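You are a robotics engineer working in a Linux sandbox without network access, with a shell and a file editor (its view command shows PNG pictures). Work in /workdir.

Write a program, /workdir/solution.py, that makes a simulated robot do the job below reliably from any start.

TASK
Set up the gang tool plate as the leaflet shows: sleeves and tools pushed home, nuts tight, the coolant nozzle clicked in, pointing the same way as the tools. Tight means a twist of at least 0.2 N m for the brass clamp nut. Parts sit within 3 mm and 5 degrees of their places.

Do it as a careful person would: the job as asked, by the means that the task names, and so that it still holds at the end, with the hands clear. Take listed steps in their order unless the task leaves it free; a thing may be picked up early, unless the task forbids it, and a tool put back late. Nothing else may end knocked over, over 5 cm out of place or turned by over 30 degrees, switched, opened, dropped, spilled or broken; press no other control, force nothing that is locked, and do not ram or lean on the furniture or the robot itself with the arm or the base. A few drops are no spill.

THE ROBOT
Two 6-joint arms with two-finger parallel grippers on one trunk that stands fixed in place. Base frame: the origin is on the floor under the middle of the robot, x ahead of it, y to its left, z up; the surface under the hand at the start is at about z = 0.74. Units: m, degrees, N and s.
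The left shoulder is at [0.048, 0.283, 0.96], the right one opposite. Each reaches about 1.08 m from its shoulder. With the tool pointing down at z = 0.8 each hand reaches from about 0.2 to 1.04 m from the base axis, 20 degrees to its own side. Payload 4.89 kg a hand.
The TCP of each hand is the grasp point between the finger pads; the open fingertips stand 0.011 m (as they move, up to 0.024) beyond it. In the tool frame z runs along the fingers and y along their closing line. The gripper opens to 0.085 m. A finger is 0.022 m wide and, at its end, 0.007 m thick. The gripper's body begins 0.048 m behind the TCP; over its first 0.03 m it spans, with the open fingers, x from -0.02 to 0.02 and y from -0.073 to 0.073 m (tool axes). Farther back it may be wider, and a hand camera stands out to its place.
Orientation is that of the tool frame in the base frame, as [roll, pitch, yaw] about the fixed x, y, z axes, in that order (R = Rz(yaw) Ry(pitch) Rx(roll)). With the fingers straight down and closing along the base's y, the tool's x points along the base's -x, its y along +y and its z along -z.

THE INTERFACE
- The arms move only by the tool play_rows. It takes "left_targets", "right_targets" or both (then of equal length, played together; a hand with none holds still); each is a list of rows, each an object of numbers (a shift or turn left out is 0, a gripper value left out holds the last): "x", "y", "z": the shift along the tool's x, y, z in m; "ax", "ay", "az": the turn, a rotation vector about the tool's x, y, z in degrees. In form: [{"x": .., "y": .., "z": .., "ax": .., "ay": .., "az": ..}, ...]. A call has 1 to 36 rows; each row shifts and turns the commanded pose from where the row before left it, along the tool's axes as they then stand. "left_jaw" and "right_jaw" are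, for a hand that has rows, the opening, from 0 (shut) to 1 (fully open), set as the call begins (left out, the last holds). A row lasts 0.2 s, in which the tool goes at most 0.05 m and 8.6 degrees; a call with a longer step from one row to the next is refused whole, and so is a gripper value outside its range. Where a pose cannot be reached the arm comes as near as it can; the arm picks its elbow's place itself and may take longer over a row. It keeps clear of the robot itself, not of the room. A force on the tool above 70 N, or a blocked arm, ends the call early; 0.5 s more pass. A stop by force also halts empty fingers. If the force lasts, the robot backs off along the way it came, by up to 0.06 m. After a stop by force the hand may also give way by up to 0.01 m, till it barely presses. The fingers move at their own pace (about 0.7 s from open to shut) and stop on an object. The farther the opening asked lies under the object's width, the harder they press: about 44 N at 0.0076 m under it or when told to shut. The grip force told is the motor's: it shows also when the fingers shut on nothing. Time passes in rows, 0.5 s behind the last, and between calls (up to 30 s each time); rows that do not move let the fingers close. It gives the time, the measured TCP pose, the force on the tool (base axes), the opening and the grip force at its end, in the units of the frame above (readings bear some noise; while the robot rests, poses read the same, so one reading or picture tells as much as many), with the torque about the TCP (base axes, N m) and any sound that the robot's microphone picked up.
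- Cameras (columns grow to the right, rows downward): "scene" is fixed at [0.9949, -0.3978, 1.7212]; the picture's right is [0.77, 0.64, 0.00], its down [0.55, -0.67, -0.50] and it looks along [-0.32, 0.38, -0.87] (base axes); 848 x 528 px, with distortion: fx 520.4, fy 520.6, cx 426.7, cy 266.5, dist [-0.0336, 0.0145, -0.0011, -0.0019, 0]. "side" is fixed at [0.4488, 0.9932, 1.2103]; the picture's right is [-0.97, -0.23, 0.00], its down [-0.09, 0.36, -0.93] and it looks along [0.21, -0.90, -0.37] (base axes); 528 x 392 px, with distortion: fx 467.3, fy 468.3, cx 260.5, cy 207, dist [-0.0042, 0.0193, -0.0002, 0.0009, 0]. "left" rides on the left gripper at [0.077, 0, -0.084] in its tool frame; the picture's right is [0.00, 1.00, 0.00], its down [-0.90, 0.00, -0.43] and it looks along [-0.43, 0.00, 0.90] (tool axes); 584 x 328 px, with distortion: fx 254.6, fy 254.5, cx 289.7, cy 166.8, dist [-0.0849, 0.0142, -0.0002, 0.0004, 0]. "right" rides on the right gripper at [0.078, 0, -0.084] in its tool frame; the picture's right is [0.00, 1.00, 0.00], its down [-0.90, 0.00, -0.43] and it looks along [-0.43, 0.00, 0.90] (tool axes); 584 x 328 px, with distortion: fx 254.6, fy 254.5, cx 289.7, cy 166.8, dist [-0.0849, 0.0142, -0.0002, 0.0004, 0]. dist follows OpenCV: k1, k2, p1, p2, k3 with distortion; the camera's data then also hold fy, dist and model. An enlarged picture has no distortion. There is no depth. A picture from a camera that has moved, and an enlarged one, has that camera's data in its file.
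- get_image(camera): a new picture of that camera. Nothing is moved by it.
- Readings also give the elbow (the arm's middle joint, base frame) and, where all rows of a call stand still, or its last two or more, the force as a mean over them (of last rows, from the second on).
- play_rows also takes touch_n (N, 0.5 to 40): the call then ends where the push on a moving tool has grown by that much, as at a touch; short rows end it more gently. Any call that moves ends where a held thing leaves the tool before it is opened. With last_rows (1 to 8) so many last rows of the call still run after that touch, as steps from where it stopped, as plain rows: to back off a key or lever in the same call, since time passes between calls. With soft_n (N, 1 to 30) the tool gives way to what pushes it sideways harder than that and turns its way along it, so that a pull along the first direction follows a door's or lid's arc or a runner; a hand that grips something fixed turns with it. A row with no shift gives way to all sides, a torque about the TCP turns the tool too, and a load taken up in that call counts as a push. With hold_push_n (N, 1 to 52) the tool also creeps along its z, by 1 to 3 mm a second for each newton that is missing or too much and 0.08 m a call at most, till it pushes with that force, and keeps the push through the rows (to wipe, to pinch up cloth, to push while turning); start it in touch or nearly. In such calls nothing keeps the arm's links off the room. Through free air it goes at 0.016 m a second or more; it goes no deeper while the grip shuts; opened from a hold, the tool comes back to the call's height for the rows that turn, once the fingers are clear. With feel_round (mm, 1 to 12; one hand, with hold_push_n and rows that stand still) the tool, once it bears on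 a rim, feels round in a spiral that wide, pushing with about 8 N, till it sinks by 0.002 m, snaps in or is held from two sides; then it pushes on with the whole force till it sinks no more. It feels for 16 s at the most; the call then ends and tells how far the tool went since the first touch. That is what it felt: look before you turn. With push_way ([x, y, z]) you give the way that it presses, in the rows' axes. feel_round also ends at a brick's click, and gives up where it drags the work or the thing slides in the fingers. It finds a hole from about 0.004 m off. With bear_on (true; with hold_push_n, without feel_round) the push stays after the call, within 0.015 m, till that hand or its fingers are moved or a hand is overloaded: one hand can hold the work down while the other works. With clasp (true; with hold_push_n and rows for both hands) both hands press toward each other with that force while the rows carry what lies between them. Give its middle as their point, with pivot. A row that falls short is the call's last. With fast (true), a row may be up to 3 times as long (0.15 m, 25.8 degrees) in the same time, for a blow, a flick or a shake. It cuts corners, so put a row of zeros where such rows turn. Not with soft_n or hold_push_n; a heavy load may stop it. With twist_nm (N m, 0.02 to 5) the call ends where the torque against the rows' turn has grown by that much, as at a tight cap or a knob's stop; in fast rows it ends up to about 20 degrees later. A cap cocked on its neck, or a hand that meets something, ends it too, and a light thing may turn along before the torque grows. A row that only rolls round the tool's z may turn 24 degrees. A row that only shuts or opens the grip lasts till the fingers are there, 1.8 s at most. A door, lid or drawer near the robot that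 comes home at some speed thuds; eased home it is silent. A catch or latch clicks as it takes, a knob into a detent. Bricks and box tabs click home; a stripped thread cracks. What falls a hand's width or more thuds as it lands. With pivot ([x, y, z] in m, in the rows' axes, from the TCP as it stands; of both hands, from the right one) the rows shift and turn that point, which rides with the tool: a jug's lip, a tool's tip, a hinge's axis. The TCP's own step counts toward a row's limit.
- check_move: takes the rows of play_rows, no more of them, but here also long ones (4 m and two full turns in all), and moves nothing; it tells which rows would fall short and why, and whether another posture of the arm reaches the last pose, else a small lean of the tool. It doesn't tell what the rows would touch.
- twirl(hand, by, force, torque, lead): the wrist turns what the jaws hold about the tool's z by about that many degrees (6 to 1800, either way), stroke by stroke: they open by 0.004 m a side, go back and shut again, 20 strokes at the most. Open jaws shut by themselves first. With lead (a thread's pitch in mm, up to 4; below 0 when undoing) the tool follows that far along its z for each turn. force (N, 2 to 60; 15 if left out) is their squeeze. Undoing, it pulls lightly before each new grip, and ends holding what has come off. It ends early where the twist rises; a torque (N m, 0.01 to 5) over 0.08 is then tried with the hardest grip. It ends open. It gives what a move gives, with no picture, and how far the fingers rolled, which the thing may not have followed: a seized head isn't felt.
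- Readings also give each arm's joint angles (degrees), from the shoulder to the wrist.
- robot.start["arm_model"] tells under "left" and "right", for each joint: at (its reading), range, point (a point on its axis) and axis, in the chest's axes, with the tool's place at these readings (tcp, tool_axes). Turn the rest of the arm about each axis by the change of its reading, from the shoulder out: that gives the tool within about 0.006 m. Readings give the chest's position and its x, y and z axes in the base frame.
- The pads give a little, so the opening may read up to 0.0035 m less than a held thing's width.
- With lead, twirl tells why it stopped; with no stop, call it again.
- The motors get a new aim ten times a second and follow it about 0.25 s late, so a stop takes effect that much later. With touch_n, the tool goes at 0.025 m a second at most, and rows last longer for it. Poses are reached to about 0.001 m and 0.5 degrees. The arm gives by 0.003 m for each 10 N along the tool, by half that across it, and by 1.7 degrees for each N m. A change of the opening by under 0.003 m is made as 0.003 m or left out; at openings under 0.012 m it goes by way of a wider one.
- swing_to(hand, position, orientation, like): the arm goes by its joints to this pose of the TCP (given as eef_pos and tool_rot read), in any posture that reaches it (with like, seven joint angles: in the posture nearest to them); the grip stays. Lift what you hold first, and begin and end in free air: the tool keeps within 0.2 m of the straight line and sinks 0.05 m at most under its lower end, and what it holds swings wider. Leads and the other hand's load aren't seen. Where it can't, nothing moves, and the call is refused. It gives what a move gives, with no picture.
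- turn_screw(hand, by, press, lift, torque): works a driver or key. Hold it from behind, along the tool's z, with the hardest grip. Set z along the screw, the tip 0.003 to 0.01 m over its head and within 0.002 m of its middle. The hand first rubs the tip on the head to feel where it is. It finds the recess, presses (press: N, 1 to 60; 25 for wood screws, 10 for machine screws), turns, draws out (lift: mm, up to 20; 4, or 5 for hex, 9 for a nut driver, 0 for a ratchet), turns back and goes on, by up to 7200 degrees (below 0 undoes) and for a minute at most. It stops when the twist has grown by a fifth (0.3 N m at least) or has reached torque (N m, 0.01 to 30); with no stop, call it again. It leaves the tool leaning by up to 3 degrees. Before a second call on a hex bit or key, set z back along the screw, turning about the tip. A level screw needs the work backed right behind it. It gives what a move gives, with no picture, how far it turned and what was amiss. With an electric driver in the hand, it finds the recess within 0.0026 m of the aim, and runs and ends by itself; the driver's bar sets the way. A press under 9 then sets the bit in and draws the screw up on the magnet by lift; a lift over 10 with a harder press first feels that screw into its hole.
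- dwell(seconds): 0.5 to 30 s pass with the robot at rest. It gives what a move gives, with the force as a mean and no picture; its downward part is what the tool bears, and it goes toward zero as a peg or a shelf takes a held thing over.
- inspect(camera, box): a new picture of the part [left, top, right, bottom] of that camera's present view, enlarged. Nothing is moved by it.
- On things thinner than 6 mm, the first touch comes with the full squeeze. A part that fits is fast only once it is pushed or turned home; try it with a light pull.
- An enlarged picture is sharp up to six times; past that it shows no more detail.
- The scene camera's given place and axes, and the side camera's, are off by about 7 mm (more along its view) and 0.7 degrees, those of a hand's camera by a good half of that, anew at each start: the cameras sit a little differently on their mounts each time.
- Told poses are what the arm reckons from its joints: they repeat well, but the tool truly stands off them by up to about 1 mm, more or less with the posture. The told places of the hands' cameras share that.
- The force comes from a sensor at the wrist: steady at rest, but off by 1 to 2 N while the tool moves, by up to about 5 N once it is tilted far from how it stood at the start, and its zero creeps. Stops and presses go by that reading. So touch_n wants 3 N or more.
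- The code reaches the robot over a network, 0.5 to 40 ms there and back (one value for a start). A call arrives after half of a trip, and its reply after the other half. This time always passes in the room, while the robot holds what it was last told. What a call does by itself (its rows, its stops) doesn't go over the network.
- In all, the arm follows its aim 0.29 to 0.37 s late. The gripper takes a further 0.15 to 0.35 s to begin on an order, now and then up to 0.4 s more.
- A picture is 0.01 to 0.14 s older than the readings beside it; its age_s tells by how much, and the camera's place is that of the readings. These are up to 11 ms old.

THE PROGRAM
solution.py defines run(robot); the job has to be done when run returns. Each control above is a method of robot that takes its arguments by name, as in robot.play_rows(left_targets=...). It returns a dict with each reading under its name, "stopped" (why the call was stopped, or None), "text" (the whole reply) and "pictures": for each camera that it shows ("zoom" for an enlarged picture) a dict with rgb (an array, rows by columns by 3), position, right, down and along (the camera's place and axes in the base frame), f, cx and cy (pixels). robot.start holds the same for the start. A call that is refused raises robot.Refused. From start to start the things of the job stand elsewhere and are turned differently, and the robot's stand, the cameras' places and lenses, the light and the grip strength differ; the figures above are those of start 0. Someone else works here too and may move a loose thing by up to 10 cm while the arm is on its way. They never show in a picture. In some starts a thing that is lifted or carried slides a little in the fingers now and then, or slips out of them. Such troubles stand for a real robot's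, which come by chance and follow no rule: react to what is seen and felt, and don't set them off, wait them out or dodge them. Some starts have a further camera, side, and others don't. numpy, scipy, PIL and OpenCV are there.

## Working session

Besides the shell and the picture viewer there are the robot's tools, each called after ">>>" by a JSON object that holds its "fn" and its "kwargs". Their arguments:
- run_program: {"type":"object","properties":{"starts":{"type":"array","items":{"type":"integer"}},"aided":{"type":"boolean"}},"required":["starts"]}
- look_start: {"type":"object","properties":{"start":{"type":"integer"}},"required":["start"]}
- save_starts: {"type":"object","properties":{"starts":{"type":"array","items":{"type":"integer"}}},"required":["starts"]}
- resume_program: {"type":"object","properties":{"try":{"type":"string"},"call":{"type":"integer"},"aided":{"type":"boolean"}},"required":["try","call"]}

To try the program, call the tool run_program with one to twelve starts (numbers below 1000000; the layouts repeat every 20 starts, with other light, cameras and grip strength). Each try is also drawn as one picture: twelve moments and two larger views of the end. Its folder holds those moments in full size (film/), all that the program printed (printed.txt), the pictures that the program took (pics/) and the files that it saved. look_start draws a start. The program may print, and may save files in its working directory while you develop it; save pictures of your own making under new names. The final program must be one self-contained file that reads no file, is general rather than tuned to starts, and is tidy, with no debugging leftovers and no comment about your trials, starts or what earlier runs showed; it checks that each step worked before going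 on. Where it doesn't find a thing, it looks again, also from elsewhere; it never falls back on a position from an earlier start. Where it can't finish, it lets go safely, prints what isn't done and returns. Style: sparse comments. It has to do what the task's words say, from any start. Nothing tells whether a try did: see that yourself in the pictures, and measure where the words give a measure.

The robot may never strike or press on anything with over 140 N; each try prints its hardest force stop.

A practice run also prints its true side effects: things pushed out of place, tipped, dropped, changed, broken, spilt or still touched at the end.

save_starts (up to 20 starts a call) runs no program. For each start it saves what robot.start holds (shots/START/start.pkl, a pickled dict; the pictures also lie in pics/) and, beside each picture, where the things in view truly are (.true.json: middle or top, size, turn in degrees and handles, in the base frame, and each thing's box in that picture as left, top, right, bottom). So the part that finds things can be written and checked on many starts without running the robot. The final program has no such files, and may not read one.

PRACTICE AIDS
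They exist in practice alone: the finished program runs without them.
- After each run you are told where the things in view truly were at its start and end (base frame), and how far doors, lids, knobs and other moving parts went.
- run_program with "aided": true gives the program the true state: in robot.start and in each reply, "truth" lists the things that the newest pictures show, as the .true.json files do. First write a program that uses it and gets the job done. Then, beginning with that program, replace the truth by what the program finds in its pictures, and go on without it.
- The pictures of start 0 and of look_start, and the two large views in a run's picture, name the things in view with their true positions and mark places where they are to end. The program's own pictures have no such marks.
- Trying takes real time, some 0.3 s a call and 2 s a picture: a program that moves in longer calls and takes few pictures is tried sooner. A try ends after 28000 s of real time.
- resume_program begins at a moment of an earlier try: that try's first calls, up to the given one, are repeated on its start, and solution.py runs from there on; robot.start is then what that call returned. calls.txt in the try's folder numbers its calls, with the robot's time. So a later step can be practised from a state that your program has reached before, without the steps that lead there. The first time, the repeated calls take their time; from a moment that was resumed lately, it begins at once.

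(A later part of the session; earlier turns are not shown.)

View /workdir/v/a.png

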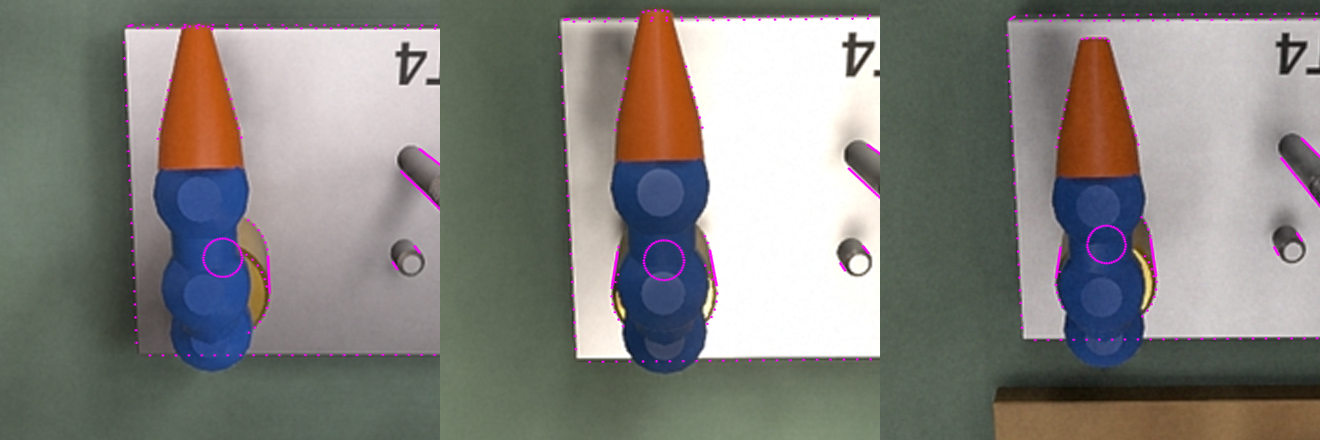

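```bash
cd /workdir && wc -l src/*.py dev/hook.py && cat src/h_job.py
```

```text
   354 src/a_geom.py
   257 src/b_vision.py
   159 src/c_arm.py
   124 src/d_colour.py
   248 src/e_bench.py
   336 src/f_plan.py
   202 src/g_eyes.py
   524 src/h_job.py
    64 dev/hook.py
  2268 total


# ---------------------------------------------------------------- handling

NUT_TORQUE = 0.35
THREAD_PITCH = 1.0
PATIENCE = 9
PROUD = {"nozzle": 0.0028, "holder": 0.0028}
# A try at a hole: its forces (N), how far off the chamfers still meet, and how deep the mouth is (mm).
POKES = {"holder": ((8, 11, 15), 1.4, 3.5), "nut": ((5, 8, 12), 1.6, 3.5), "nozzle": ((5, 14, 24, 36), 1.3, 1.2),
         **{kind: ((4, 7, 11), 2.1, 3.5) for kind in BORED}}


class Hole:
    """Where a hole and its face are likely to be (mm), from how deep the tries that missed it went."""

    TICKS = np.arange(-3.6, 3.7, 0.2)
    x, y, face = np.meshgrid(TICKS, TICKS, TICKS, indexing="ij")

    def __init__(self, guess, chamfer):
        self.chamfer = chamfer
        spread = (self.x - guess[0]) ** 2 + (self.y - guess[1]) ** 2
        self.chance = (np.exp(-spread / 0.9) + 0.03 * np.exp(-spread / 7)) * np.exp(-self.face ** 2 / 8)

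    def likeliest(self):
        chance = gaussian_filter(self.chance.sum(2), 1.2)
        return np.r_[self.TICKS[list(np.unravel_index(chance.argmax(), chance.shape))], 0]

    def level(self):
        return (self.chance * self.face).sum() / self.chance.sum()

    def missed(self, at, depth):
        """Takes in a try; gives the chance that it has come down on the chamfer."""
        off = np.hypot(self.x - at[0], self.y - at[1])
        error = depth - self.face - 0.85 * np.maximum(0, self.chamfer - off)
        chance = self.chance * (np.exp(-error ** 2 / 0.12) + 0.03) * (1 - 0.85 * np.exp(-(off / 0.5) ** 4))
        self.chance = gaussian_filter(chance / chance.sum(), 0.6)
        return self.chance[off < 0.9].sum()


class Job(Eyes):
    def __init__(self, robot):
        super().__init__(robot)
        self.done = []
        self.failures = collections.Counter()
        self.bias = collections.defaultdict(lambda: np.zeros(3))        # where holes have lain, for each arm
        self.luck = np.random.default_rng(0)

    def close_on(self, arm, kind, hold, T):
        """Shuts the fingers on a part that the tool's pose T would hold just as planned."""
        arm.grip(0)
        shift = difference(inv(arm.pose) @ T @ hold.G, hold.G) * (1, 0, 1, 0, 1, 0)
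        arm.kind, arm.hold = kind, hold._replace(G=nudged(hold.G, shift))
        LOG("closed", kind, arm.width, shift)
        if not arm.holding:
            arm.grip(max(arm.width, hold.width) + 0.006)
            arm.kind = arm.hold = None
            raise Trouble(f"the fingers didn't close on the {kind}")

    def let_go(self, arm):
        arm.grip(arm.hold.width + 0.008)
        arm.kind = arm.hold = None
        self.back_off(arm)

    def back_off(self, arm):
        arm.move(backed(arm.aim, 0.03), speed=0.01)
        arm.move(backed(arm.aim, STANDOFF - 0.03))

    def reach_in(self, arm, T, start, past=0.0):
        """Moves the open hand along its axis onto T, by touch."""
        arm.settle(np.zeros(3), backed(T, start)[:3, 3], T[:3, 2], 0.0004)
        error = arm.aim @ inv(arm.pose)
        stopped = arm.move(backed(error @ T, 0.004), speed=0.005, touch_n=6)
        stopped = stopped or arm.move(backed(error @ T, -past), speed=0.001, touch_n=4)
        short = (T[:3, 3] - arm.pose[:3, 3]) @ T[:3, 2]
        LOG("reach_in", short, stopped)
        if short > 0.0035:
            raise Trouble("the fingers met something on their way in")
        if past and not stopped:
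            arm.move(error @ T)

    def fetch(self, pick):
        arm, part, H = pick.arm, pick.part, inv(pick.part.T) @ pick.T
        self.travel(arm, backed(pick.T, STANDOFF), max(pick.opening, 0.05))
        part = self.identify(arm, [part.kind], apply(part.T, np.array(PATCHES[part.kind][1]) * MM), part)
        if part is None:
            self.bench.loose.remove(pick.part)
        self.scan(arm)
        if part not in self.bench.loose:
            raise Moved(f"the {pick.part.kind} isn't where it was")
        change = difference(part.T @ H, pick.T)
        if np.linalg.norm(change[:3]) > 0.007 or np.linalg.norm(change[3:]) > 0.12 or part.cradled != pick.part.cradled:
            raise Moved(f"the {part.kind} lies differently")
        T, hull = part.T @ H, apply(part.T, part.shape.hull())
        start = (hull[:, 2].max() + 0.004 - apply(T, empty_hand(pick.hold.width).ends)[:, 2].min()) / -T[2, 2]
        arm.move(backed(T, start), speed=0.02, jaw=pick.opening)
        arm.grip(pick.opening)
        view, screen = arm.view(hull), self.bench.screen(part.T[:3, 3], part)
        seen_at, score = fit([view], part.shape, part.T, part.slack, reach=0.002, screen=screen)
        LOG("near", part.kind, score, difference(seen_at, part.T), view=view, T=seen_at)
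        if score < 0.4:
            self.back_off(arm)
            raise Moved(f"the {part.kind} has moved")
        part.T = seen_at
        T = part.T @ H
        arm.move(backed(T, start))
        self.reach_in(arm, T, start, 0.002 if part.cradled else 0.0)
        self.close_on(arm, part.kind, pick.hold, T)
        self.bench.loose.remove(part)
        arm.shift(0.015 * Z, speed=0.005)

    def set_down(self, laying):
        arm, place = laying.arm, laying.T @ laying.hold.G
        self.travel(arm, lifted(place @ inv(arm.hold.G), self.hand(arm)))
        self.look(arm, [place[:3, 3]])
        T = place @ inv(arm.hold.G)
        if arm.move(shifted(T, 0.006 * Z), touch_n=6) and arm.holding:
            raise Trouble(f"something is in the way of laying the {arm.kind} down")
        arm.shift(-0.01 * Z, speed=0.001, touch_n=3.5)

    def lay(self, laying):
        self.set_down(laying)
        self.bench.loose.append(laying.part)
        self.let_go(laying.arm)

    def deepen(self, arm):
        """Rests a part that only the fingertips hold on the table, and takes it again further down."""
        kind, hold, laying = arm.kind, arm.hold, self.planner.laying(arm)
        if laying is None:
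            return
        self.set_down(laying)
        self.bench.loose.append(laying.part)
        T, laid = shifted(arm.pose, (laying.part.T[2, 3] - arm.held[2, 3]) * Z), arm.hold.G
        deep = hold._replace(G=shifted(hold.G, -DEEPER * Z))
        arm.kind = arm.hold = None
        arm.grip(hold.width + 0.004)
        T = T @ laid @ inv(deep.G)
        arm.move(arm.aim @ inv(arm.pose) @ T, speed=0.002, touch_n=5)
        self.close_on(arm, kind, deep, T)
        self.bench.loose.remove(laying.part)
        arm.shift(0.015 * Z, speed=0.005)

    def relocate(self, pick, laying):
        LOG("detour", pick.part.kind, pick.arm.name, pick.T, laying.T)
        self.fetch(pick)
        self.lay(laying)

    def put_away(self, arm):
        """Lays down whatever the hand holds, or lowers it to the table as it hangs."""
        part, laying = Part(arm.kind, arm.held), self.planner.laying(arm)
        if laying is not None:
            with contextlib.suppress(Trouble):
                return self.lay(laying)
        if arm.holding:
            for at in itertools.islice(self.planner.spots(part), 30):
                T = lifted(shifted(arm.aim, (at - part.middle) * (1, 1, 0)), self.hand(arm))
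                if arm.reaches(T):
                    self.travel(arm, T)
                    break
            arm.shift(-0.15 * Z, speed=0.003, touch_n=4)
        self.let_go(arm)

    def move_plate(self, steps):
        bench = self.bench
        pick, path, blockers = self.planner.plate_move(steps)
        LOG("plate_move", pick.arm.name, path[-1], [part.kind for part in blockers])
        if blockers:
            for part in blockers:
                if part in bench.loose:
                    self.relocate(*self.planner.detour(part, None, path[::4] + path[-1:]))
            raise Moved("the plate's way has been cleared")
        arm, before = pick.arm, bench.plate
        self.travel(arm, backed(pick.T, STANDOFF), pick.opening)
        if not self.watch_plate(self.scan(arm)):
            self.seek_plate(arm)
        if apart(before, bench.plate) > 0.007 or self.missing():
            raise Moved("things have changed around the plate")
        T = bench.plate @ inv(pick.hold.G)
        arm.move(backed(T, 0.06))
        self.reach_in(arm, T, 0.06)
        self.close_on(arm, "plate", pick.hold, T)
        rise = (0.011 + 0.001 * sum(kind == "holder" for kind, _ in bench.mounted)) * Z
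        stopped = arm.shift(rise, speed=0.004) or arm.play([shifted(P @ inv(arm.hold.G), rise) for P in path], touch_n=12)
        if arm.holding:
            arm.shift(-rise, speed=0.002, touch_n=20)
        bench.plate = flat(*arm.held[:2, 3], heading(arm.held[:3, 0]))
        LOG("carried", stopped, bench.plate)
        arm.grip(pick.opening)
        arm.kind = arm.hold = None
        self.back_off(arm)
        if not self.watch_plate(arm.view(), 0.015, 4):
            self.seek_plate(arm)

    def bring(self, step):
        """Fetches a part for the step; None if a part first had to be laid somewhere else."""
        parts = [part for part in self.bench.loose if part.kind == step[0]]
        whim = min(self.failures[step], 3)
        pick = cheapest((pick.cost + apart(part.T, self.bench.plate) + whim * self.luck.random(), pick)
                        for part in parts for pick in self.planner.direct(step, part))
        if pick is not None:
            LOG("pick", step, pick[1].arm.name, pick[1].cost)
            self.fetch(pick[1])
            if pick[1].part.cradled:
                self.deepen(pick[1].arm)
            return pick[1].arm
        for part in parts:
            if part.kind == "nozzle" and angle(part.T[2, :3], RESTS["nozzle"][0][2, :3]) > 90:
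                return self.relocate(*self.planner.rollover(part))
            moves = [(blocker, None) for blocker in self.planner.blockers(step, part)]
            for thing, follow in moves + [(part, self.planner.seatable(step, part))]:
                try:
                    detour = self.planner.detour(thing, follow)
                except Trouble:
                    continue
                return self.relocate(*detour)
        raise Trouble(f"there is no way to get at a {step[0]}")

    def before_seat(self, arm, step):
        seated = self.planner.seating(arm, arm.hold, step, care=0)
        if seated is None:
            raise Trouble(f"the {step[0]} can't be seated as it is held")
        return shifted(seated[1], run_up(step[0], self.bench.seat(*step)))

    def to_go(self, arm, step):
        """The way in, and how far the held part still has to go along it."""
        goal, (sign, _, _) = self.bench.seat(*step), ENTRIES[step[0]]
        return sign * goal[:3, 2], (goal[:3, 3] - arm.held[:3, 3]) @ goal[:3, 2] * sign

    def line_up(self, arm, step):
        """Looks at the seat past the held part, then brings the part before it."""
        bench, (kind, station) = self.bench, step
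        for _ in range(3):
            above = lifted(self.before_seat(arm, step), self.hand(arm))
            aside, cloud = unit(above[:3, 0] * (1, 1, 0)), bench.cloud(near=above[:3, 3])
            lookouts = [shifted(above, -d * aside) for d in (0.05, 0.035, 0.02)]
            self.travel(arm, next((T for T in lookouts if self.hand(arm).room(arm, T, cloud) > 0.004), above))
            view = self.look(arm, ring(bench.seat(*step)[:3, 3], 0.08))
            if not self.watch_plate(view):
                self.seek_plate(arm)
                continue
            if kind in BORED:
                bench.fit_holder(view, station)
            before = self.before_seat(arm, step)
            arm.move(lifted(before, self.hand(arm)), speed=0.012)
            if not arm.move(before, speed=0.005, touch_n=8):
                return
        raise Trouble(f"the {kind} can't be brought before its seat")

    def enter(self, arm, step):
        """Takes the held part to its seat and starts it in."""
        kind, key = step[0], (arm.name, step[0] in BORED)
        for _ in range(2):
            hole = Hole(self.bias[key], POKES[kind][1])
            for tries in range(16):
                if tries % 8 == 0:
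                    self.line_up(arm, step)
                found = self.poke(arm, step, hole)
                if found is not None:
                    self.bias[key] += 0.4 * (kind in BORED) * (np.clip(found, -1, 1) - self.bias[key])
                    return
        raise Trouble(f"the {kind} doesn't go in")

    def poke(self, arm, step, hole):
        """Tries the held part at the likeliest place for its hole; gives the offset (mm) if it has gone in."""
        kind, goal = step[0], self.bench.seat(*step)
        way, length, tip = self.to_go(arm, step)[0], ENTRIES[kind][1] * MM, np.array(ENTRIES[kind][2]) * MM
        (forces, _, mouth), enough, reckoned = POKES[kind], 0.009 if kind in BORED else 0.0045, False
        arm.settle(apply(arm.hold.G, tip), apply(goal, tip + hole.likeliest() * MM) - (length + 0.003) * way, way, 0.0003)
        for force in forces:
            beyond = enough + 0.0015 + 0.0003 * (force - forces[0])
            arm.shift((self.to_go(arm, step)[1] - length + beyond) * way, speed=min(0.002, 0.00014 * force), touch_n=force)
            depth = length - self.to_go(arm, step)[1]
            offset = (apply(inv(goal) @ arm.held, tip) - tip) * (1, 1, 0) / MM
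            LOG("poke", step, offset, depth * 1e3, force, arm.force)
            if not arm.holding:
                raise Trouble(f"the {kind} has slipped out of the fingers")
            if depth > enough:
                return offset
            if depth / MM < hole.level() + mouth or force == forces[-1]:
                if reckoned or hole.missed(offset, depth / MM) < 0.45:
                    break
                reckoned = True
        arm.shift(-(depth + 0.005) * way, speed=0.002)
        return None

    def push_home(self, arm, step):
        """Pushes ever harder till the part clicks or goes no further."""
        kind = step[0]
        for force in (7, 10, 12, 14, 17, 20) if kind in BORED else (10, 16, 22, 28, 34, 40):
            if not arm.holding or kind == "nozzle" and self.rig.clicked:
                break
            way, before = self.to_go(arm, step)
            arm.shift((max(before, 0) + 0.002 + 0.0003 * force) * way, speed=0.002 if before > 0.004 else 0.001,
                      touch_n=force)
            left = self.to_go(arm, step)[1]
            LOG("push", step, force, inv(self.bench.seat(*step)) @ arm.held, arm.force, self.rig.clicked)
            if kind == "holder" and left < 0.002 or kind in BORED and left < 0.003 and before - left < 0.0008:
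                break
            if kind == "holder" and left < 0.013:
                self.wiggle(arm)
            elif kind != "nozzle" and left > 0.003:
                self.stir(arm, way, force)

    def stir(self, arm, way, force):
        """Circles while pressing on, which gets a part past a ledge that it has caught on."""
        start, across, give = arm.aim, swing(Z, way), force * (0.00015 + 0.00015 * abs(way[2]))
        arm.play([shifted(start, give * min(1, k / 10) * way + 0.0008 * across @ level(45 * k)) for k in range(1, 20)],
                 touch_n=min(40, force + 6))
        arm.move(shifted(start, way * ((arm.pose[:3, 3] - start[:3, 3]) @ way - 0.001)))

    def wiggle(self, arm):
        """Turns a holder to and fro about its stud till it finds the dowel."""
        stud = apply(inv(arm.pose) @ arm.held, np.array((*STUD_HOLE, 0)) * MM)
        centre = pose(apply(arm.aim, stud))
        start = shifted(arm.aim, -0.002 * Z)
        arm.move(*[centre @ pose(R=turn(Z, a)) @ inv(centre) @ start for a in (3, -3, 0)], spin=1.0)

    def stays_in(self, arm, step):
        """Whether the held part withstands a light pull."""
        way, left = self.to_go(arm, step)
        pulled = arm.shift(-0.006 * way, speed=0.001, touch_n=max(4.0, 5 - arm.force @ way))
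        held = bool(pulled) and arm.holding and self.to_go(arm, step)[1] < left + 0.0025
        LOG("pull", pulled, inv(self.bench.seat(*step)) @ arm.held, arm.force)
        return held

    def tighten(self, arm, step):
        """Runs the nut down its stud till it is tight on the holder."""
        bench, hold = self.bench, holds(resting("nut", RESTS["nut"][0], (0, 0), 0))[0]
        bench.mounted[step] = inv(bench.plate) @ arm.held
        arm.kind = arm.hold = None
        for _ in range(8):
            if arm.pose[2, 2] > -0.9996 or arm.width > 0.03:
                arm.grip(0.038)
                goal = bench.seat(*step)
                height = max(0.0, (bench.plate @ bench.mounted[step])[2, 3] - goal[2, 3] - 0.001)
                R = down(heading(arm.aim[:3, 0]))
                T = pose(goal[:3, 3] + height * Z, R @ hold.G[:3, :3]) @ inv(hold.G)
                arm.move(shifted(T, 0.002 * Z), T, speed=0.002)
                arm.settle(np.zeros(3), T[:3, 3], -Z)
            text = self.rig.call("twirl", hand=arm.name, by=720, force=15, torque=NUT_TORQUE, lead=THREAD_PITCH)["text"]
            arm.resync()
            view = arm.view(ring(bench.seat(*step)[:3, 3], 0.05))
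            self.watch_plate(view, 0.002, 0)
            T = self.measure(view, step)
            LOG("twirl", text[text.index("chest axes") + 70:], arm.pose)
            if T is None:
                break
            bench.mounted[step] = T
            if "rose to the torque" in text:
                if T[2, 3] - seat(*step)[2, 3] < 0.0015:
                    return self.back_off(arm)
                self.rig.call("twirl", hand=arm.name, by=-240, force=30, lead=-THREAD_PITCH)
                arm.resync()
        arm.grip(0.038)
        raise Trouble("the nut hasn't come tight")

    def regrip(self, step):
        """Takes hold again of a part that is on the plate but not home."""
        bench = self.bench
        on_plate = bench.mounted.pop(step)
        grips = self.planner.seatable(step)
        part = Part(step[0], bench.plate @ on_plate)
        if step[0] in BORED:
            part.T[:3, :3] = bench.seat(*step)[:3, :3]
        pick = first_grasp(part, grips, bench.cloud(near=part.middle))[0]
        bench.mounted[step] = on_plate
        if pick is None:
            raise Trouble(f"there is no room to take hold of the {step[0]}")
        arm, H = pick.arm, inv(bench.plate) @ pick.T
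        self.travel(arm, backed(pick.T, STANDOFF), pick.opening)
        if not self.watch_plate(arm.view(ring(part.middle, 0.07))):
            self.seek_plate(arm)
            raise Moved("the plate has moved")
        arm.move(backed(bench.plate @ H, 0.04))
        self.reach_in(arm, bench.plate @ H, 0.04)
        self.close_on(arm, step[0], pick.hold, bench.plate @ H)
        del bench.mounted[step]
        if step[0] == "nozzle":
            goal = bench.seat(*step)
            arm.move(pose(arm.held[:3, 3], goal[:3, :3]) @ inv(arm.hold.G), speed=0.002, spin=2)
        return arm

    def note(self, step, T):
        """Enters where a part has been seen on the plate, if at all; tells whether that is home."""
        kind, mounted = step[0], self.bench.mounted
        if T is None:
            mounted.pop(step, None)
            return False
        goal = seat(*step, None if kind == "holder" else mounted.get(("holder", step[1])))
        error = inv(goal) @ T
        proud = -ENTRIES[kind][0] * error[2, 3]
        home = proud < PROUD.get(kind, 0.0018) and (kind not in ("holder", "nozzle") or angle(error[:3, 0], X) < 3.5)
        mounted[step] = T if not home else flat(*T[:2, 3], heading(T[:3, 0]), goal[2, 3]) if kind == "holder" else goal
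        return home

    def check(self, arm, steps):
        """Measures parts on the plate from where the hand is; tells whether they are all home."""
        bench = self.bench
        view = arm.view(np.vstack([ring(bench.seat(*step)[:3, 3], 0.06) for step in steps]
                                  + [apply(bench.seat(*step), SHAPES[step[0]].hull()) for step in steps]))
        if not self.watch_plate(view, 0.008, 2):
            self.seek_plate(arm)
            raise Moved("the plate has moved")
        amiss = []
        for step in steps:
            held_up = step[0] in ("holder", "nozzle") or ("holder", step[1]) in bench.mounted
            if held_up and step[0] in BORED:
                bench.fit_holder(view, step[1], step)
            if not self.note(step, self.measure(view, step) if held_up else None):
                amiss.append(step)
        self.done = [step for step in self.done if step not in amiss]
        return not amiss

    def review(self, steps):
        """Looks over these parts' places on the plate, station by station."""
        steps = [step for step in steps if step[0] != "holder" or step not in self.done]
        for station in range(4):
            for here in ([step for step in steps if step[1] == station and step[0] != "nozzle"],
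                         [step for step in steps if step[0] == "nozzle" and station == 3]):
                if here:
                    arm, T = self.planner.viewpoint(here[0])
                    self.travel(arm, T, OPEN)
                    self.check(arm, here)

    def located(self, step):
        return step in self.bench.mounted or any(part.kind == step[0] for part in self.bench.loose)

    def work(self, step):
        bench, steps = self.bench, [s for s in STEPS if s not in self.done]
        self.rig.clicked = False
        if bench.plate is not None and (self.failures[step] >= 1 or not self.located(step)):
            self.review([step])
        if bench.plate is None or not self.located(step):
            self.survey()
            if bench.plate is None or not self.located(step):
                raise Trouble(f"the {step[0]} or the plate is not to be seen")
        limit, care = 1.6 + 0.4 * len(bench.mounted), 1 if bench.mounted else 2
        if not self.planner.workable(bench.plate, steps, limit, care, self.rig.arms):
            self.move_plate(steps)
            raise Moved("the plate has been moved to where there is room")
        if step in bench.mounted:
            arm = self.regrip(step)
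        else:
            arm = self.bring(step)
            if arm is None:
                raise Moved("a part has been laid somewhere else")
            self.enter(arm, step)
        if step[0] == "nut":
            arm.shift(-(self.to_go(arm, step)[1] + 0.001) * Z, speed=0.001, touch_n=4)
            self.tighten(arm, step)
        else:
            self.push_home(arm, step)
            if step[0] == "nozzle" and not self.rig.clicked and not self.stays_in(arm, step):
                arm.shift(0.02 * Z, speed=0.002, touch_n=25)
                raise Trouble("the nozzle hasn't clicked in")
            goal = bench.seat(*step)
            way, left = self.to_go(arm, step)
            if arm.holding:
                bench.mounted[step] = inv(bench.plate) @ shifted(goal, -max(left, 0) * way)
            self.let_go(arm)
        if not self.check(arm, [step]):
            raise Trouble(f"the {step[0]} isn't home")
        self.done.append(step)

    def recover(self):
        """Frees the hands and looks at the place where things went wrong."""
        for arm in self.rig.arms:
            if arm.holding:
                self.put_away(arm)
            elif arm.aim[2, 3] < 1.03:
                if arm.hold is not None:
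                    arm.grip(arm.hold.width + 0.008)
                arm.kind = arm.hold = None
                if apply(arm.pose, self.hand(arm).ends)[:, 2].min() < TABLE + CLEAR - 0.01:
                    self.back_off(arm)
                x, y, _ = arm.aim[:3, 3]
                T = pose((np.clip(x - 0.06, 0.45, 0.74), y, 1.04), down(180))
                if arm.reaches(T):
                    self.travel(arm, T, OPEN)
                    self.scan(arm)

    def attempt(self, step, action):
        try:
            action(step)
            return True
        except Moved as news:
            LOG("moved", step, news)
            self.failures[step] += 0.3
        except Trouble as trouble:
            LOG("trouble", step, trouble)
            self.failures[step] += 1
            for _ in range(3):
                try:
                    self.recover()
                    if self.failures[step] % 3 >= 2:
                        self.survey()
                    break
                except Trouble as trouble:
                    LOG("recovery", trouble)
        return False

    def run(self):
        for arm in self.rig.arms:
            self.attempt(arm, self.calibrate)
        for stage in (tuple(STEPS[:12]), tuple(STEPS)):
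            reviewed = False
            while self.failures[stage] < 3 and not (reviewed and set(stage) <= set(self.done)):
                step = next((step for step in stage if step not in self.done), None)
                if step is None:
                    reviewed = self.attempt(stage, self.review)
                    self.failures[stage] += 0.5
                elif self.failures[step] < PATIENCE:
                    self.attempt(step, self.work)
                    reviewed = False
                else:
                    break
        for arm in self.rig.arms:
            self.attempt(arm, self.park)
        undone = [f"{kind} {station + 1}" for kind, station in STEPS if (kind, station) not in self.done]
        print("Not done: " + ", ".join(undone) if undone else "The gang tool plate is set up.")


def run(robot):
    Job(robot).run()
```

```bash
cd /workdir && cat src/f_plan.py
```

```text
# ---------------------------------------------------------------- planning

STEPS = ([(kind, i) for kind in ("holder", "sleeve") for i in range(4)] + list(zip(LEAFLET_ORDER, range(4)))
         + [("nut", i) for i in range(4)] + [("nozzle", 0)])
CLEAR = 0.082           # carried this far over the table, a thing passes over all parts
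STANDOFF = 0.075        # the hand looks at a part from this far back
DEEPER = 0.0058         # a cradle's posts keep the fingers this far from a full grip

# Where a part is gripped (mm): the place along its z, its width there, how far the fingertips reach past.
GRIPS = {"holder": (20, 40, 11.6), "nut": (10.5, 24.8, 5.5), "sleeve": (-13, 24, 7), "nozzle": (17, 20, 7),
         **{colour: (-13, 20, 7) for colour in TOOLS}}
HOSE = (26, 0, 77)      # the nozzle is taken here where its body can't be got at
# How a part goes in: the way along its z, over what length (mm), and its point that enters first (mm).
ENTRIES = {"holder": (-1, 54.5, (*STUD_HOLE, 0)), "nut": (-1, 14.5, (0, 0, 0)), "sleeve": (1, 34, (0, 0, 34)),
           "nozzle": (-1, 9, (0, 0, -9)), **{colour: (1, 30, (0, 0, 30)) for colour in TOOLS}}
WORK_ZONE = [(-175, 240, -60, 70), (-150, 110, -150, 0)]

Hold = collections.namedtuple("Hold", "G width cost")               # G: the part's pose in the tool's frame
Pick = collections.namedtuple("Pick", "cost arm part hold T opening")


def cheapest(options):
    return min(options, key=lambda option: option[0], default=None)


def by_cost(options):
    return sorted(options, key=lambda option: option[0])


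def backed(T, distance):
    return shifted(T, -distance * T[:3, 2])


def lifted(T, hand):
    return shifted(T, Z * max(0.0, TABLE + CLEAR - apply(T, hand.ends)[:, 2].min()))


def run_up(kind, goal):
    """The shift from a seat to where the part is just clear of it."""
    sign, length, _ = ENTRIES[kind]
    return -sign * (length + 4) * MM * goal[:3, 2]


def strain(arm, T):
    """A cost that grows near the limits of the arm."""
    _, roll, spare, _ = posture(arm.side, T)
    return abs(roll) / 600 + max(0, abs(roll) - 150) / 25 + max(0, 1 - spare / 0.03)


def stances(arm, kind, T, G, tilts=(0,)):
    """The reachable poses of the tool, with their costs, for a part at T that may turn about its own axis."""
    if kind in ("holder", "nozzle", "plate"):
        spins = [0]
    else:
        spins = range(0, 360, 15) if abs(T[2, 2]) > 0.7 else [a + tilt for a in (0, 180) for tilt in tilts]
    poses = [T @ pose(R=turn(Z, a)) @ inv(G) for a in spins]
    return by_cost((strain(arm, P) + 3 * abs(P[2, 1]), P) for P in poses
                   if P[2, 2] < -0.5 and abs(P[2, 1]) < 0.2 + max(tilts) / 60 and arm.reaches(P))


def holds(part):
    """The grips on a resting part: the closing line level, the fingers leaning about it."""
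    along, width, depth = np.array(GRIPS[part.kind]) * MM
    R, leans, found = part.T[:3, :3], (0, 7, 15, 30, 45), []
    if part.kind == "holder":
        yaws = heading(R[:, abs(R[2]).argmin()]) + np.arange(0, 360, 90)
    elif abs(R[2, 2]) > 0.7:
        yaws, leans = [heading(R[:, 0])], (0, 20, 45)
    else:
        yaws = heading(R[:, 2]) + np.array([180, 0])
    if part.cradled:
        depth, leans = depth - DEEPER, (0, 5, 10)
    if part.kind == "nozzle":
        leans += (52, 58)
    grips = [(along * Z, width, yaw, 0.6 * (level(yaw) @ R[:, 2] > 0.5)) for yaw in yaws]
    if part.kind == "nozzle":
        grips += [(np.array(HOSE) * MM, 0.013, heading(R[:, 0]) + a, 2) for a in (0, 180)]
    for (at, across, yaw, cost), lean in itertools.product(grips, {s * a for a in leans for s in (1, -1)}):
        tool = down(yaw, lean)
        if part.kind == "holder" and abs(tool[:, 1] @ R[:, 0]) > 0.7:
            across, cost = 0.046, cost + 1
        T, hand = pose(apply(part.T, at) - tool[:, 2] * (fingertip(across) - depth), tool), empty_hand(across)
        T[2, 3] += max(0.0, part.floor + 0.0015 - apply(T, hand.ends)[:, 2].min())
        if apply(T, hand.body)[:, 2].min() > part.floor + 0.01:
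            found.append(Hold(inv(T) @ part.T, across, cost + abs(lean) / (10 if part.cradled else 40)))
    return sorted(found, key=lambda hold: hold.cost)


def plate_holds():
    found = []
    for x, tips, yaw, lean in itertools.product((-4, -25), (2, 11), (0, 180), (0, -12, 12)):
        tool = down(yaw, lean)
        T = pose(np.array([x, 0, tips + abs(lean) / 7]) * MM - tool[:, 2] * fingertip(0.07), tool)
        found.append(Hold(inv(T), 0.07, abs(x + 4) / 15 + tips / 10 + abs(lean) / 20))
    return found


def grasp(arm, part, hold, cloud):
    """The best way for an arm to come to this hold on a resting part; None if there is no room."""
    extras = (0.004,) if part.cradled else (0.015, 0.006)
    for extra in extras:
        hand = empty_hand(round(hold.width + extra, 3))
        for cost, T in stances(arm, part.kind, part.T, hold.G):
            if all(hand.room(arm, backed(T, d), cloud) > 0.0003 for d in (0, STANDOFF, 0.015, 0.04)):
                return Pick(hold.cost + cost + 0.5 * (extra < extras[0]), arm, part, hold, T, hold.width + extra)
    return None


def seating(arm, hold, kind, goal, cloud, off_plate, care):
    """The cost and the tool's pose of the best way to seat a held part, or None; care widens the margins."""
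    options = stances(arm, kind, goal, hold.G, (0, -10, 10, -20, 20))
    if kind == "nut":
        options = [(cost, T) for cost, T in options if T[2, 2] < -0.99 and abs(posture(arm.side, T)[1]) < 45][:3]
    for cost, T in options:
        loaded, released = Hand(hold.width, SHAPES[kind], hold.G), empty_hand(round(hold.width + 0.008, 3))
        before = shifted(T, run_up(kind, goal))
        checks = [(released, backed(T, d), cloud) for d in (STANDOFF, 0, 0.03)]
        checks += [(loaded, lifted(before, loaded), cloud), (loaded, before, cloud), (loaded, T, off_plate)]
        if kind == "nut":
            checks += [(empty_hand(0.038), T @ pose(R=turn(Z, a)), cloud) for a in (-120, -60, 60, 120)]
        if all(hand.room(arm, at, points) > (care - 1) * MM and posture(arm.side, at)[2] > 0.01 * care
               for hand, at, points in checks):
            return cost, T
    return None


def resting(kind, rest, at, yaw):
    middle = apply(rest, SHAPES[kind].hull().mean(0))
    return Part(kind, flat(at[0], at[1], yaw) @ shifted(rest, -middle * (1, 1, 0)))


class Planner:
    def __init__(self, bench, arms):
        self.bench, self.arms = bench, arms

    def picks(self, part, movable=True):
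        cloud = self.bench.cloud(part, movable, near=part.middle)
        cloud = np.vstack([cloud, padded(apply(part.T, CLOUDS[part.kind]), 0.0)])
        return by_cost(filter(None, (grasp(arm, part, hold, cloud) for hold in holds(part) for arm in self.arms)))

    def seating(self, arm, hold, step, part=None, movable=True, care=1):
        goal = self.bench.seat(*step)
        if not stances(arm, step[0], goal, hold.G, (0, -20, 20)):
            return None
        return seating(arm, hold, step[0], goal, *(self.bench.cloud(part, movable, plate, goal[:3, 3])
                                                   for plate in (True, False)), care)

    def direct(self, step, part, movable=True):
        """The picks from which a part can go straight to its seat, each with its whole cost."""
        found = [(pick, self.seating(pick.arm, pick.hold, step, part, movable)) for pick in self.picks(part, movable)]
        return by_cost(pick._replace(cost=pick.cost + seated[0]) for pick, seated in found if seated)

    def in_the_way(self, arm, hand, poses, but=None):
        return [part for part in self.bench.loose if part is not but and not part.cradled and any(
            hand.room(arm, T, padded(apply(part.T, CLOUDS[part.kind]), 0.004), -1) < 0 for T in poses)]

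    def blockers(self, step, part):
        """The loose parts that alone keep a part from its seat."""
        pick = cheapest(self.direct(step, part, movable=False))
        if pick is None:
            return []
        seated = self.seating(pick.arm, pick.hold, step, part, False)[1]
        before = shifted(seated, run_up(step[0], self.bench.seat(*step)))
        poses = [backed(T, d) for T in (pick.T, seated, before) for d in (0, 0.03)]
        return self.in_the_way(pick.arm, Hand(pick.opening, part.shape, pick.hold.G), poses, part)

    def spots(self, part, keep_out=()):
        """Places on the table where a part may be laid aside, the best first; keep_out are poses of the plate."""
        bench, chosen = self.bench, []
        clearance = cv2.distanceTransform(bench.free.astype(np.uint8), cv2.DIST_L2, 5)[::5, ::5] * CELL
        P, clearance = CELLS[::5, ::5][clearance > 0.05], clearance[clearance > 0.05]
        for other in bench.loose:
            if other is not part:
                distances = np.linalg.norm(P[:, None, :2] - apply(other.T, other.shape.hull())[:, :2], axis=-1)
                clearance = np.minimum(clearance, distances.min(1))
        cost = (np.linalg.norm(P - part.middle, axis=1) + 10 * np.maximum(0, 0.075 - clearance)
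                + 2 * np.maximum(0, abs(P[:, 0] - 0.64) - 0.14) + 2 * np.maximum(0, abs(P[:, 1]) - 0.5))
        zone = [(x0 - 40, x1 + 40, y0 - 40, y1 + 40) for x0, x1, y0, y1 in WORK_ZONE]
        for at in P[np.argsort(cost)]:
            if all(np.linalg.norm(at - p) > 0.07 for p in chosen) and not any(
                    within(T, [at], zone) for T in [bench.plate, *keep_out]):
                chosen.append(at)
                yield at

    def layings(self, part, grips, keep_out=(), rests=None):
        """For spot after spot, the ways to lay a part down there with one of the (cost, arm, hold) grips."""
        grips = [(cost + drop / MM, arm, hold._replace(G=shifted(hold.G, drop * Z)), *more)
                 for drop in (0, 0.003, 0.006) for cost, arm, hold, *more in grips]
        for at in itertools.islice(self.spots(part, keep_out), 30):
            cloud, found = self.bench.cloud(part, near=at, on_board=False), []
            for rest in rests or RESTS[part.kind]:
                for yaw in [0] if part.kind != "holder" and abs(rest[2, 2]) > 0.7 else range(0, 360, 30):
                    laid = resting(part.kind, rest, at, yaw)
                    if part.shape.distance(apply(inv(laid.T), cloud[:, :3])).min(initial=1) < 0.012:
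                        continue
                    laying, grip = first_grasp(laid, grips, cloud)
                    if laying:
                        twist = angle(laid.T[:2, :3].ravel(), part.T[:2, :3].ravel())
                        found.append((laying.cost + twist / 300 + 9 * (rest is not RESTS[part.kind][0]), grip, laying))
            yield by_cost(found), cloud

    def laying(self, arm):
        """The handiest way to lay down what a hand holds; None if there is none."""
        layings = self.layings(Part(arm.kind, arm.held), [(0, arm, arm.hold)])
        return next((options[0][2] for options, _ in layings if options), None)

    def detour(self, part, follow=None, keep_out=()):
        """A pick and a laying that take a part elsewhere: where one of the grips can follow, if any are given."""
        picks, usual, tumble = self.picks(part), RESTS[part.kind][0], None
        for options, cloud in self.layings(part, [(pick.cost, pick.arm, pick.hold, pick) for pick in picks], keep_out):
            good = []
            for cost, grip, laying in options:
                upset = angle(laying.part.T[2, :3], usual[2, :3])
                after = follow and (upset < 20 or part.kind == "nozzle") and first_grasp(laying.part, follow, cloud)[0]
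                if follow is None or after:
                    good.append((cost + (after.cost if after else 0), grip[3], laying))
                elif tumble is None and upset < angle(part.T[2, :3], usual[2, :3]) - 30:
                    tumble = grip[3], laying
            if good:
                return cheapest(good)[1:]
            if tumble and tumble[1].part.T[2, :3] @ usual[2, :3] < 0.9:
                break
        if tumble is None:
            raise Trouble(f"the {part.kind} can't be moved to a better place")
        return tumble

    def rollover(self, part):
        """A pick and a laying that roll the nozzle onto its usual side, or take it to where that can be done."""
        grips = [(pick.cost, pick.arm, pick.hold, pick) for pick in self.picks(part)]
        for options, _ in self.layings(part, grips, rests=[TEETER]):
            for _, grip, laying in options[:1]:
                return grip[3], laying._replace(part=Part("nozzle", laying.part.T @ inv(TEETER) @ RESTS["nozzle"][0]))
        steepest = min(holds(resting("nozzle", RESTS["nozzle"][1], (0, 0), 0)), key=lambda hold: (TEETER @ inv(hold.G))[2, 2])
        return self.detour(part, [(0, arm, steepest) for arm in self.arms])

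    def seatable(self, step, part=None):
        """The grips on a part in its usual rest with which it can be seated."""
        sample = resting(step[0], RESTS[step[0]][0], (0, 0), 0)
        found = [(self.seating(arm, hold, step, part, False), arm, hold) for hold in holds(sample) for arm in self.arms]
        return by_cost((seated[0] + hold.cost, arm, hold) for seated, arm, hold in found if seated)

    def way(self, arm, goal, hand, part=None):
        """Stations of a path to the goal that passes over everything."""
        cloud = self.bench.cloud(part, on_board=False)
        cloud = cloud[cloud[:, 2] > TABLE + 0.05]
        first, last = lifted(arm.aim, hand), lifted(goal, hand)
        for rise, pull in itertools.product((0, 0.03, 0.07, 0.14, 0.24), (0, 0.06, 0.15)):
            vias = [shifted(T, Z * min(rise, max(0, 1.14 - T[2, 3])) - pull * X) for T in (first, last)]
            stations = [first] + vias * (rise + pull > 0) + [last]
            poses = [T for A, B in zip(stations, stations[1:]) for T in arm.route(A, B, 0.02)]
            if all(hand.room(arm, T, cloud, CLEAR - 0.006) > 0.002 for T in poses[:-1]):
                return stations + [goal]
        raise Trouble(f"no clear way for the {arm.name} hand")

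    def viewpoint(self, step):
        """An arm, and a pose from which its camera shows how deep the parts at this step's station sit."""
        at, hand = self.bench.seat(*step)[:3, 3] * (1, 1, 0) + (TABLE + 0.035) * Z, empty_hand(OPEN)
        cloud, front, options = self.bench.cloud(near=at), heading(-self.bench.plate[:3, 1]), []
        for arm, yaw, lean in itertools.product(self.arms, range(-60, 61, 20), (0, -15, 15)):
            T = pose(at, down(front + yaw, lean)) @ pose((-0.02, 0, -0.115))
            if hand.room(arm, T, cloud, CLEAR) > 0.004:
                options.append((strain(arm, T) + (abs(yaw) + abs(lean)) / 60 + apart(arm.aim, T), arm, T))
        if not options:
            raise Trouble("there is no room to look at the plate")
        return cheapest(options)[1:]

    def workable(self, plate, steps, limit, care, loose_arms):
        """Whether these steps can be done with the plate there, at costs under the limit."""
        cloud = self.bench.cloud(movable=False, plate=False, near=plate[:3, 3], radius=0.36)
        for kind, station in steps:
            cradled = kind in BORED
            sample = Part(kind, flat(0, 0, 0) @ (CRADLE if cradled else RESTS[kind][0]), cradled=cradled)
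            arms = self.arms[1:] if cradled else self.arms if kind == "nozzle" else loose_arms
            grips = [hold for hold in holds(sample) if hold.G[0, 2] < 0 or not cradled]
            spare = limit + (1.4 if kind == "nozzle" else 0)
            found = ((seating(arm, hold, kind, plate @ seat(kind, station), cloud, cloud, care), hold)
                     for hold in grips if hold.cost < spare for arm in arms)
            if not any(seated and seated[0] + hold.cost < spare for seated, hold in found):
                return False
        return True

    def plate_move(self, steps):
        """A pick of the plate, the poses that it passes to a better place, and the parts that are in the way."""
        bench, plate = self.bench, Part("plate", self.bench.plate)
        own = bench.cloud(movable=False, near=plate.T[:3, 3])
        picks = by_cost(filter(None, (grasp(arm, plate, hold, own) for hold in plate_holds() for arm in self.arms)))
        cloud, hull = bench.cloud(movable=False, plate=False), PLATE.hull()[:8]
        cloud = cloud[cloud[:, 2] < TABLE + 0.3]
        clearance = cv2.distanceTransform(bench.free.astype(np.uint8), cv2.DIST_L2, 5) * CELL
        things = [apply(part.T, part.shape.hull()) for part in bench.loose if not part.cradled]
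        goals = []
        for x, y, yaw in itertools.product(np.arange(0.56, 0.83, 0.025), np.arange(-0.15, 0.21, 0.025), range(-180, 180, 15)):
            T = flat(x, y, heading(plate.T[:3, 0]) + yaw)
            i, j = np.round((apply(T, hull)[:, :2] - CELLS[0, 0, :2]) / CELL).astype(int).T
            if clearance[i, j].min() > 0.03:
                crowd = sum(within(T, P, [(-170, 170, -50, 50)]) for P in things)
                goals.append((10 * apart(T, plate.T) + abs(yaw) / 60 + crowd, T))
        plans = []
        for cost, goal in by_cost(goals):
            if plans and cost > cheapest(plans)[0] or len(plans) > 8:
                break
            if picks and self.workable(goal, steps, 0.7, 3, self.arms[:1]):
                plans += itertools.islice(self.carries(picks, goal, cloud), 1)
        if not plans:
            raise Trouble("the plate can't be moved to a better place")
        return cheapest(plans)[1:]

    def carries(self, picks, goal, cloud):
        """Low paths of the gripped plate to the goal, which only loose parts are in the way of."""
        start, shape = self.bench.plate, self.bench.assembly()
        for pick in picks[:8]:
            arm, G = pick.arm, pick.hold.G
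            hand, found = Hand(pick.opening, shape, G), []
            slid = pose(goal[:3, 3], start[:3, :3])
            for vias in ([], [slid], *([shifted(start, 0.04 * level(a))] for a in range(0, 360, 90))):
                stations = [T @ inv(G) for T in (start, *vias, goal)]
                poses = [T for A, B in zip(stations, stations[1:]) for T in arm.route(A, B, 0.012, 4)]
                least = min(0.008, hand.room(arm, pick.T, cloud, -1) - 0.001)
                if all(hand.room(arm, T, cloud, -1) > least for T in poses + [backed(poses[-1], STANDOFF)]):
                    blockers = self.in_the_way(arm, Hand(pick.opening + 0.01, shape, G), [pick.T] + poses)
                    sweep = sum(angle(A[:3, 1], B[:3, 1]) for A, B in zip(poses, poses[1:]))
                    found.append((10 * apart(start, goal) + sweep / 60 + len(blockers) + 0.2 * len(vias) + pick.cost,
                                  pick, [T @ G for T in poses], blockers))
            if found:
                yield cheapest(found)


def first_grasp(part, grips, cloud):
    """The first of the (cost, arm, hold) grips that can be taken on a part, with that cost added."""
    for grip in grips:
        found = grasp(grip[1], part, grip[2], cloud)
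        if found:
            return found._replace(cost=found.cost + grip[0]), grip
    return None, None
```

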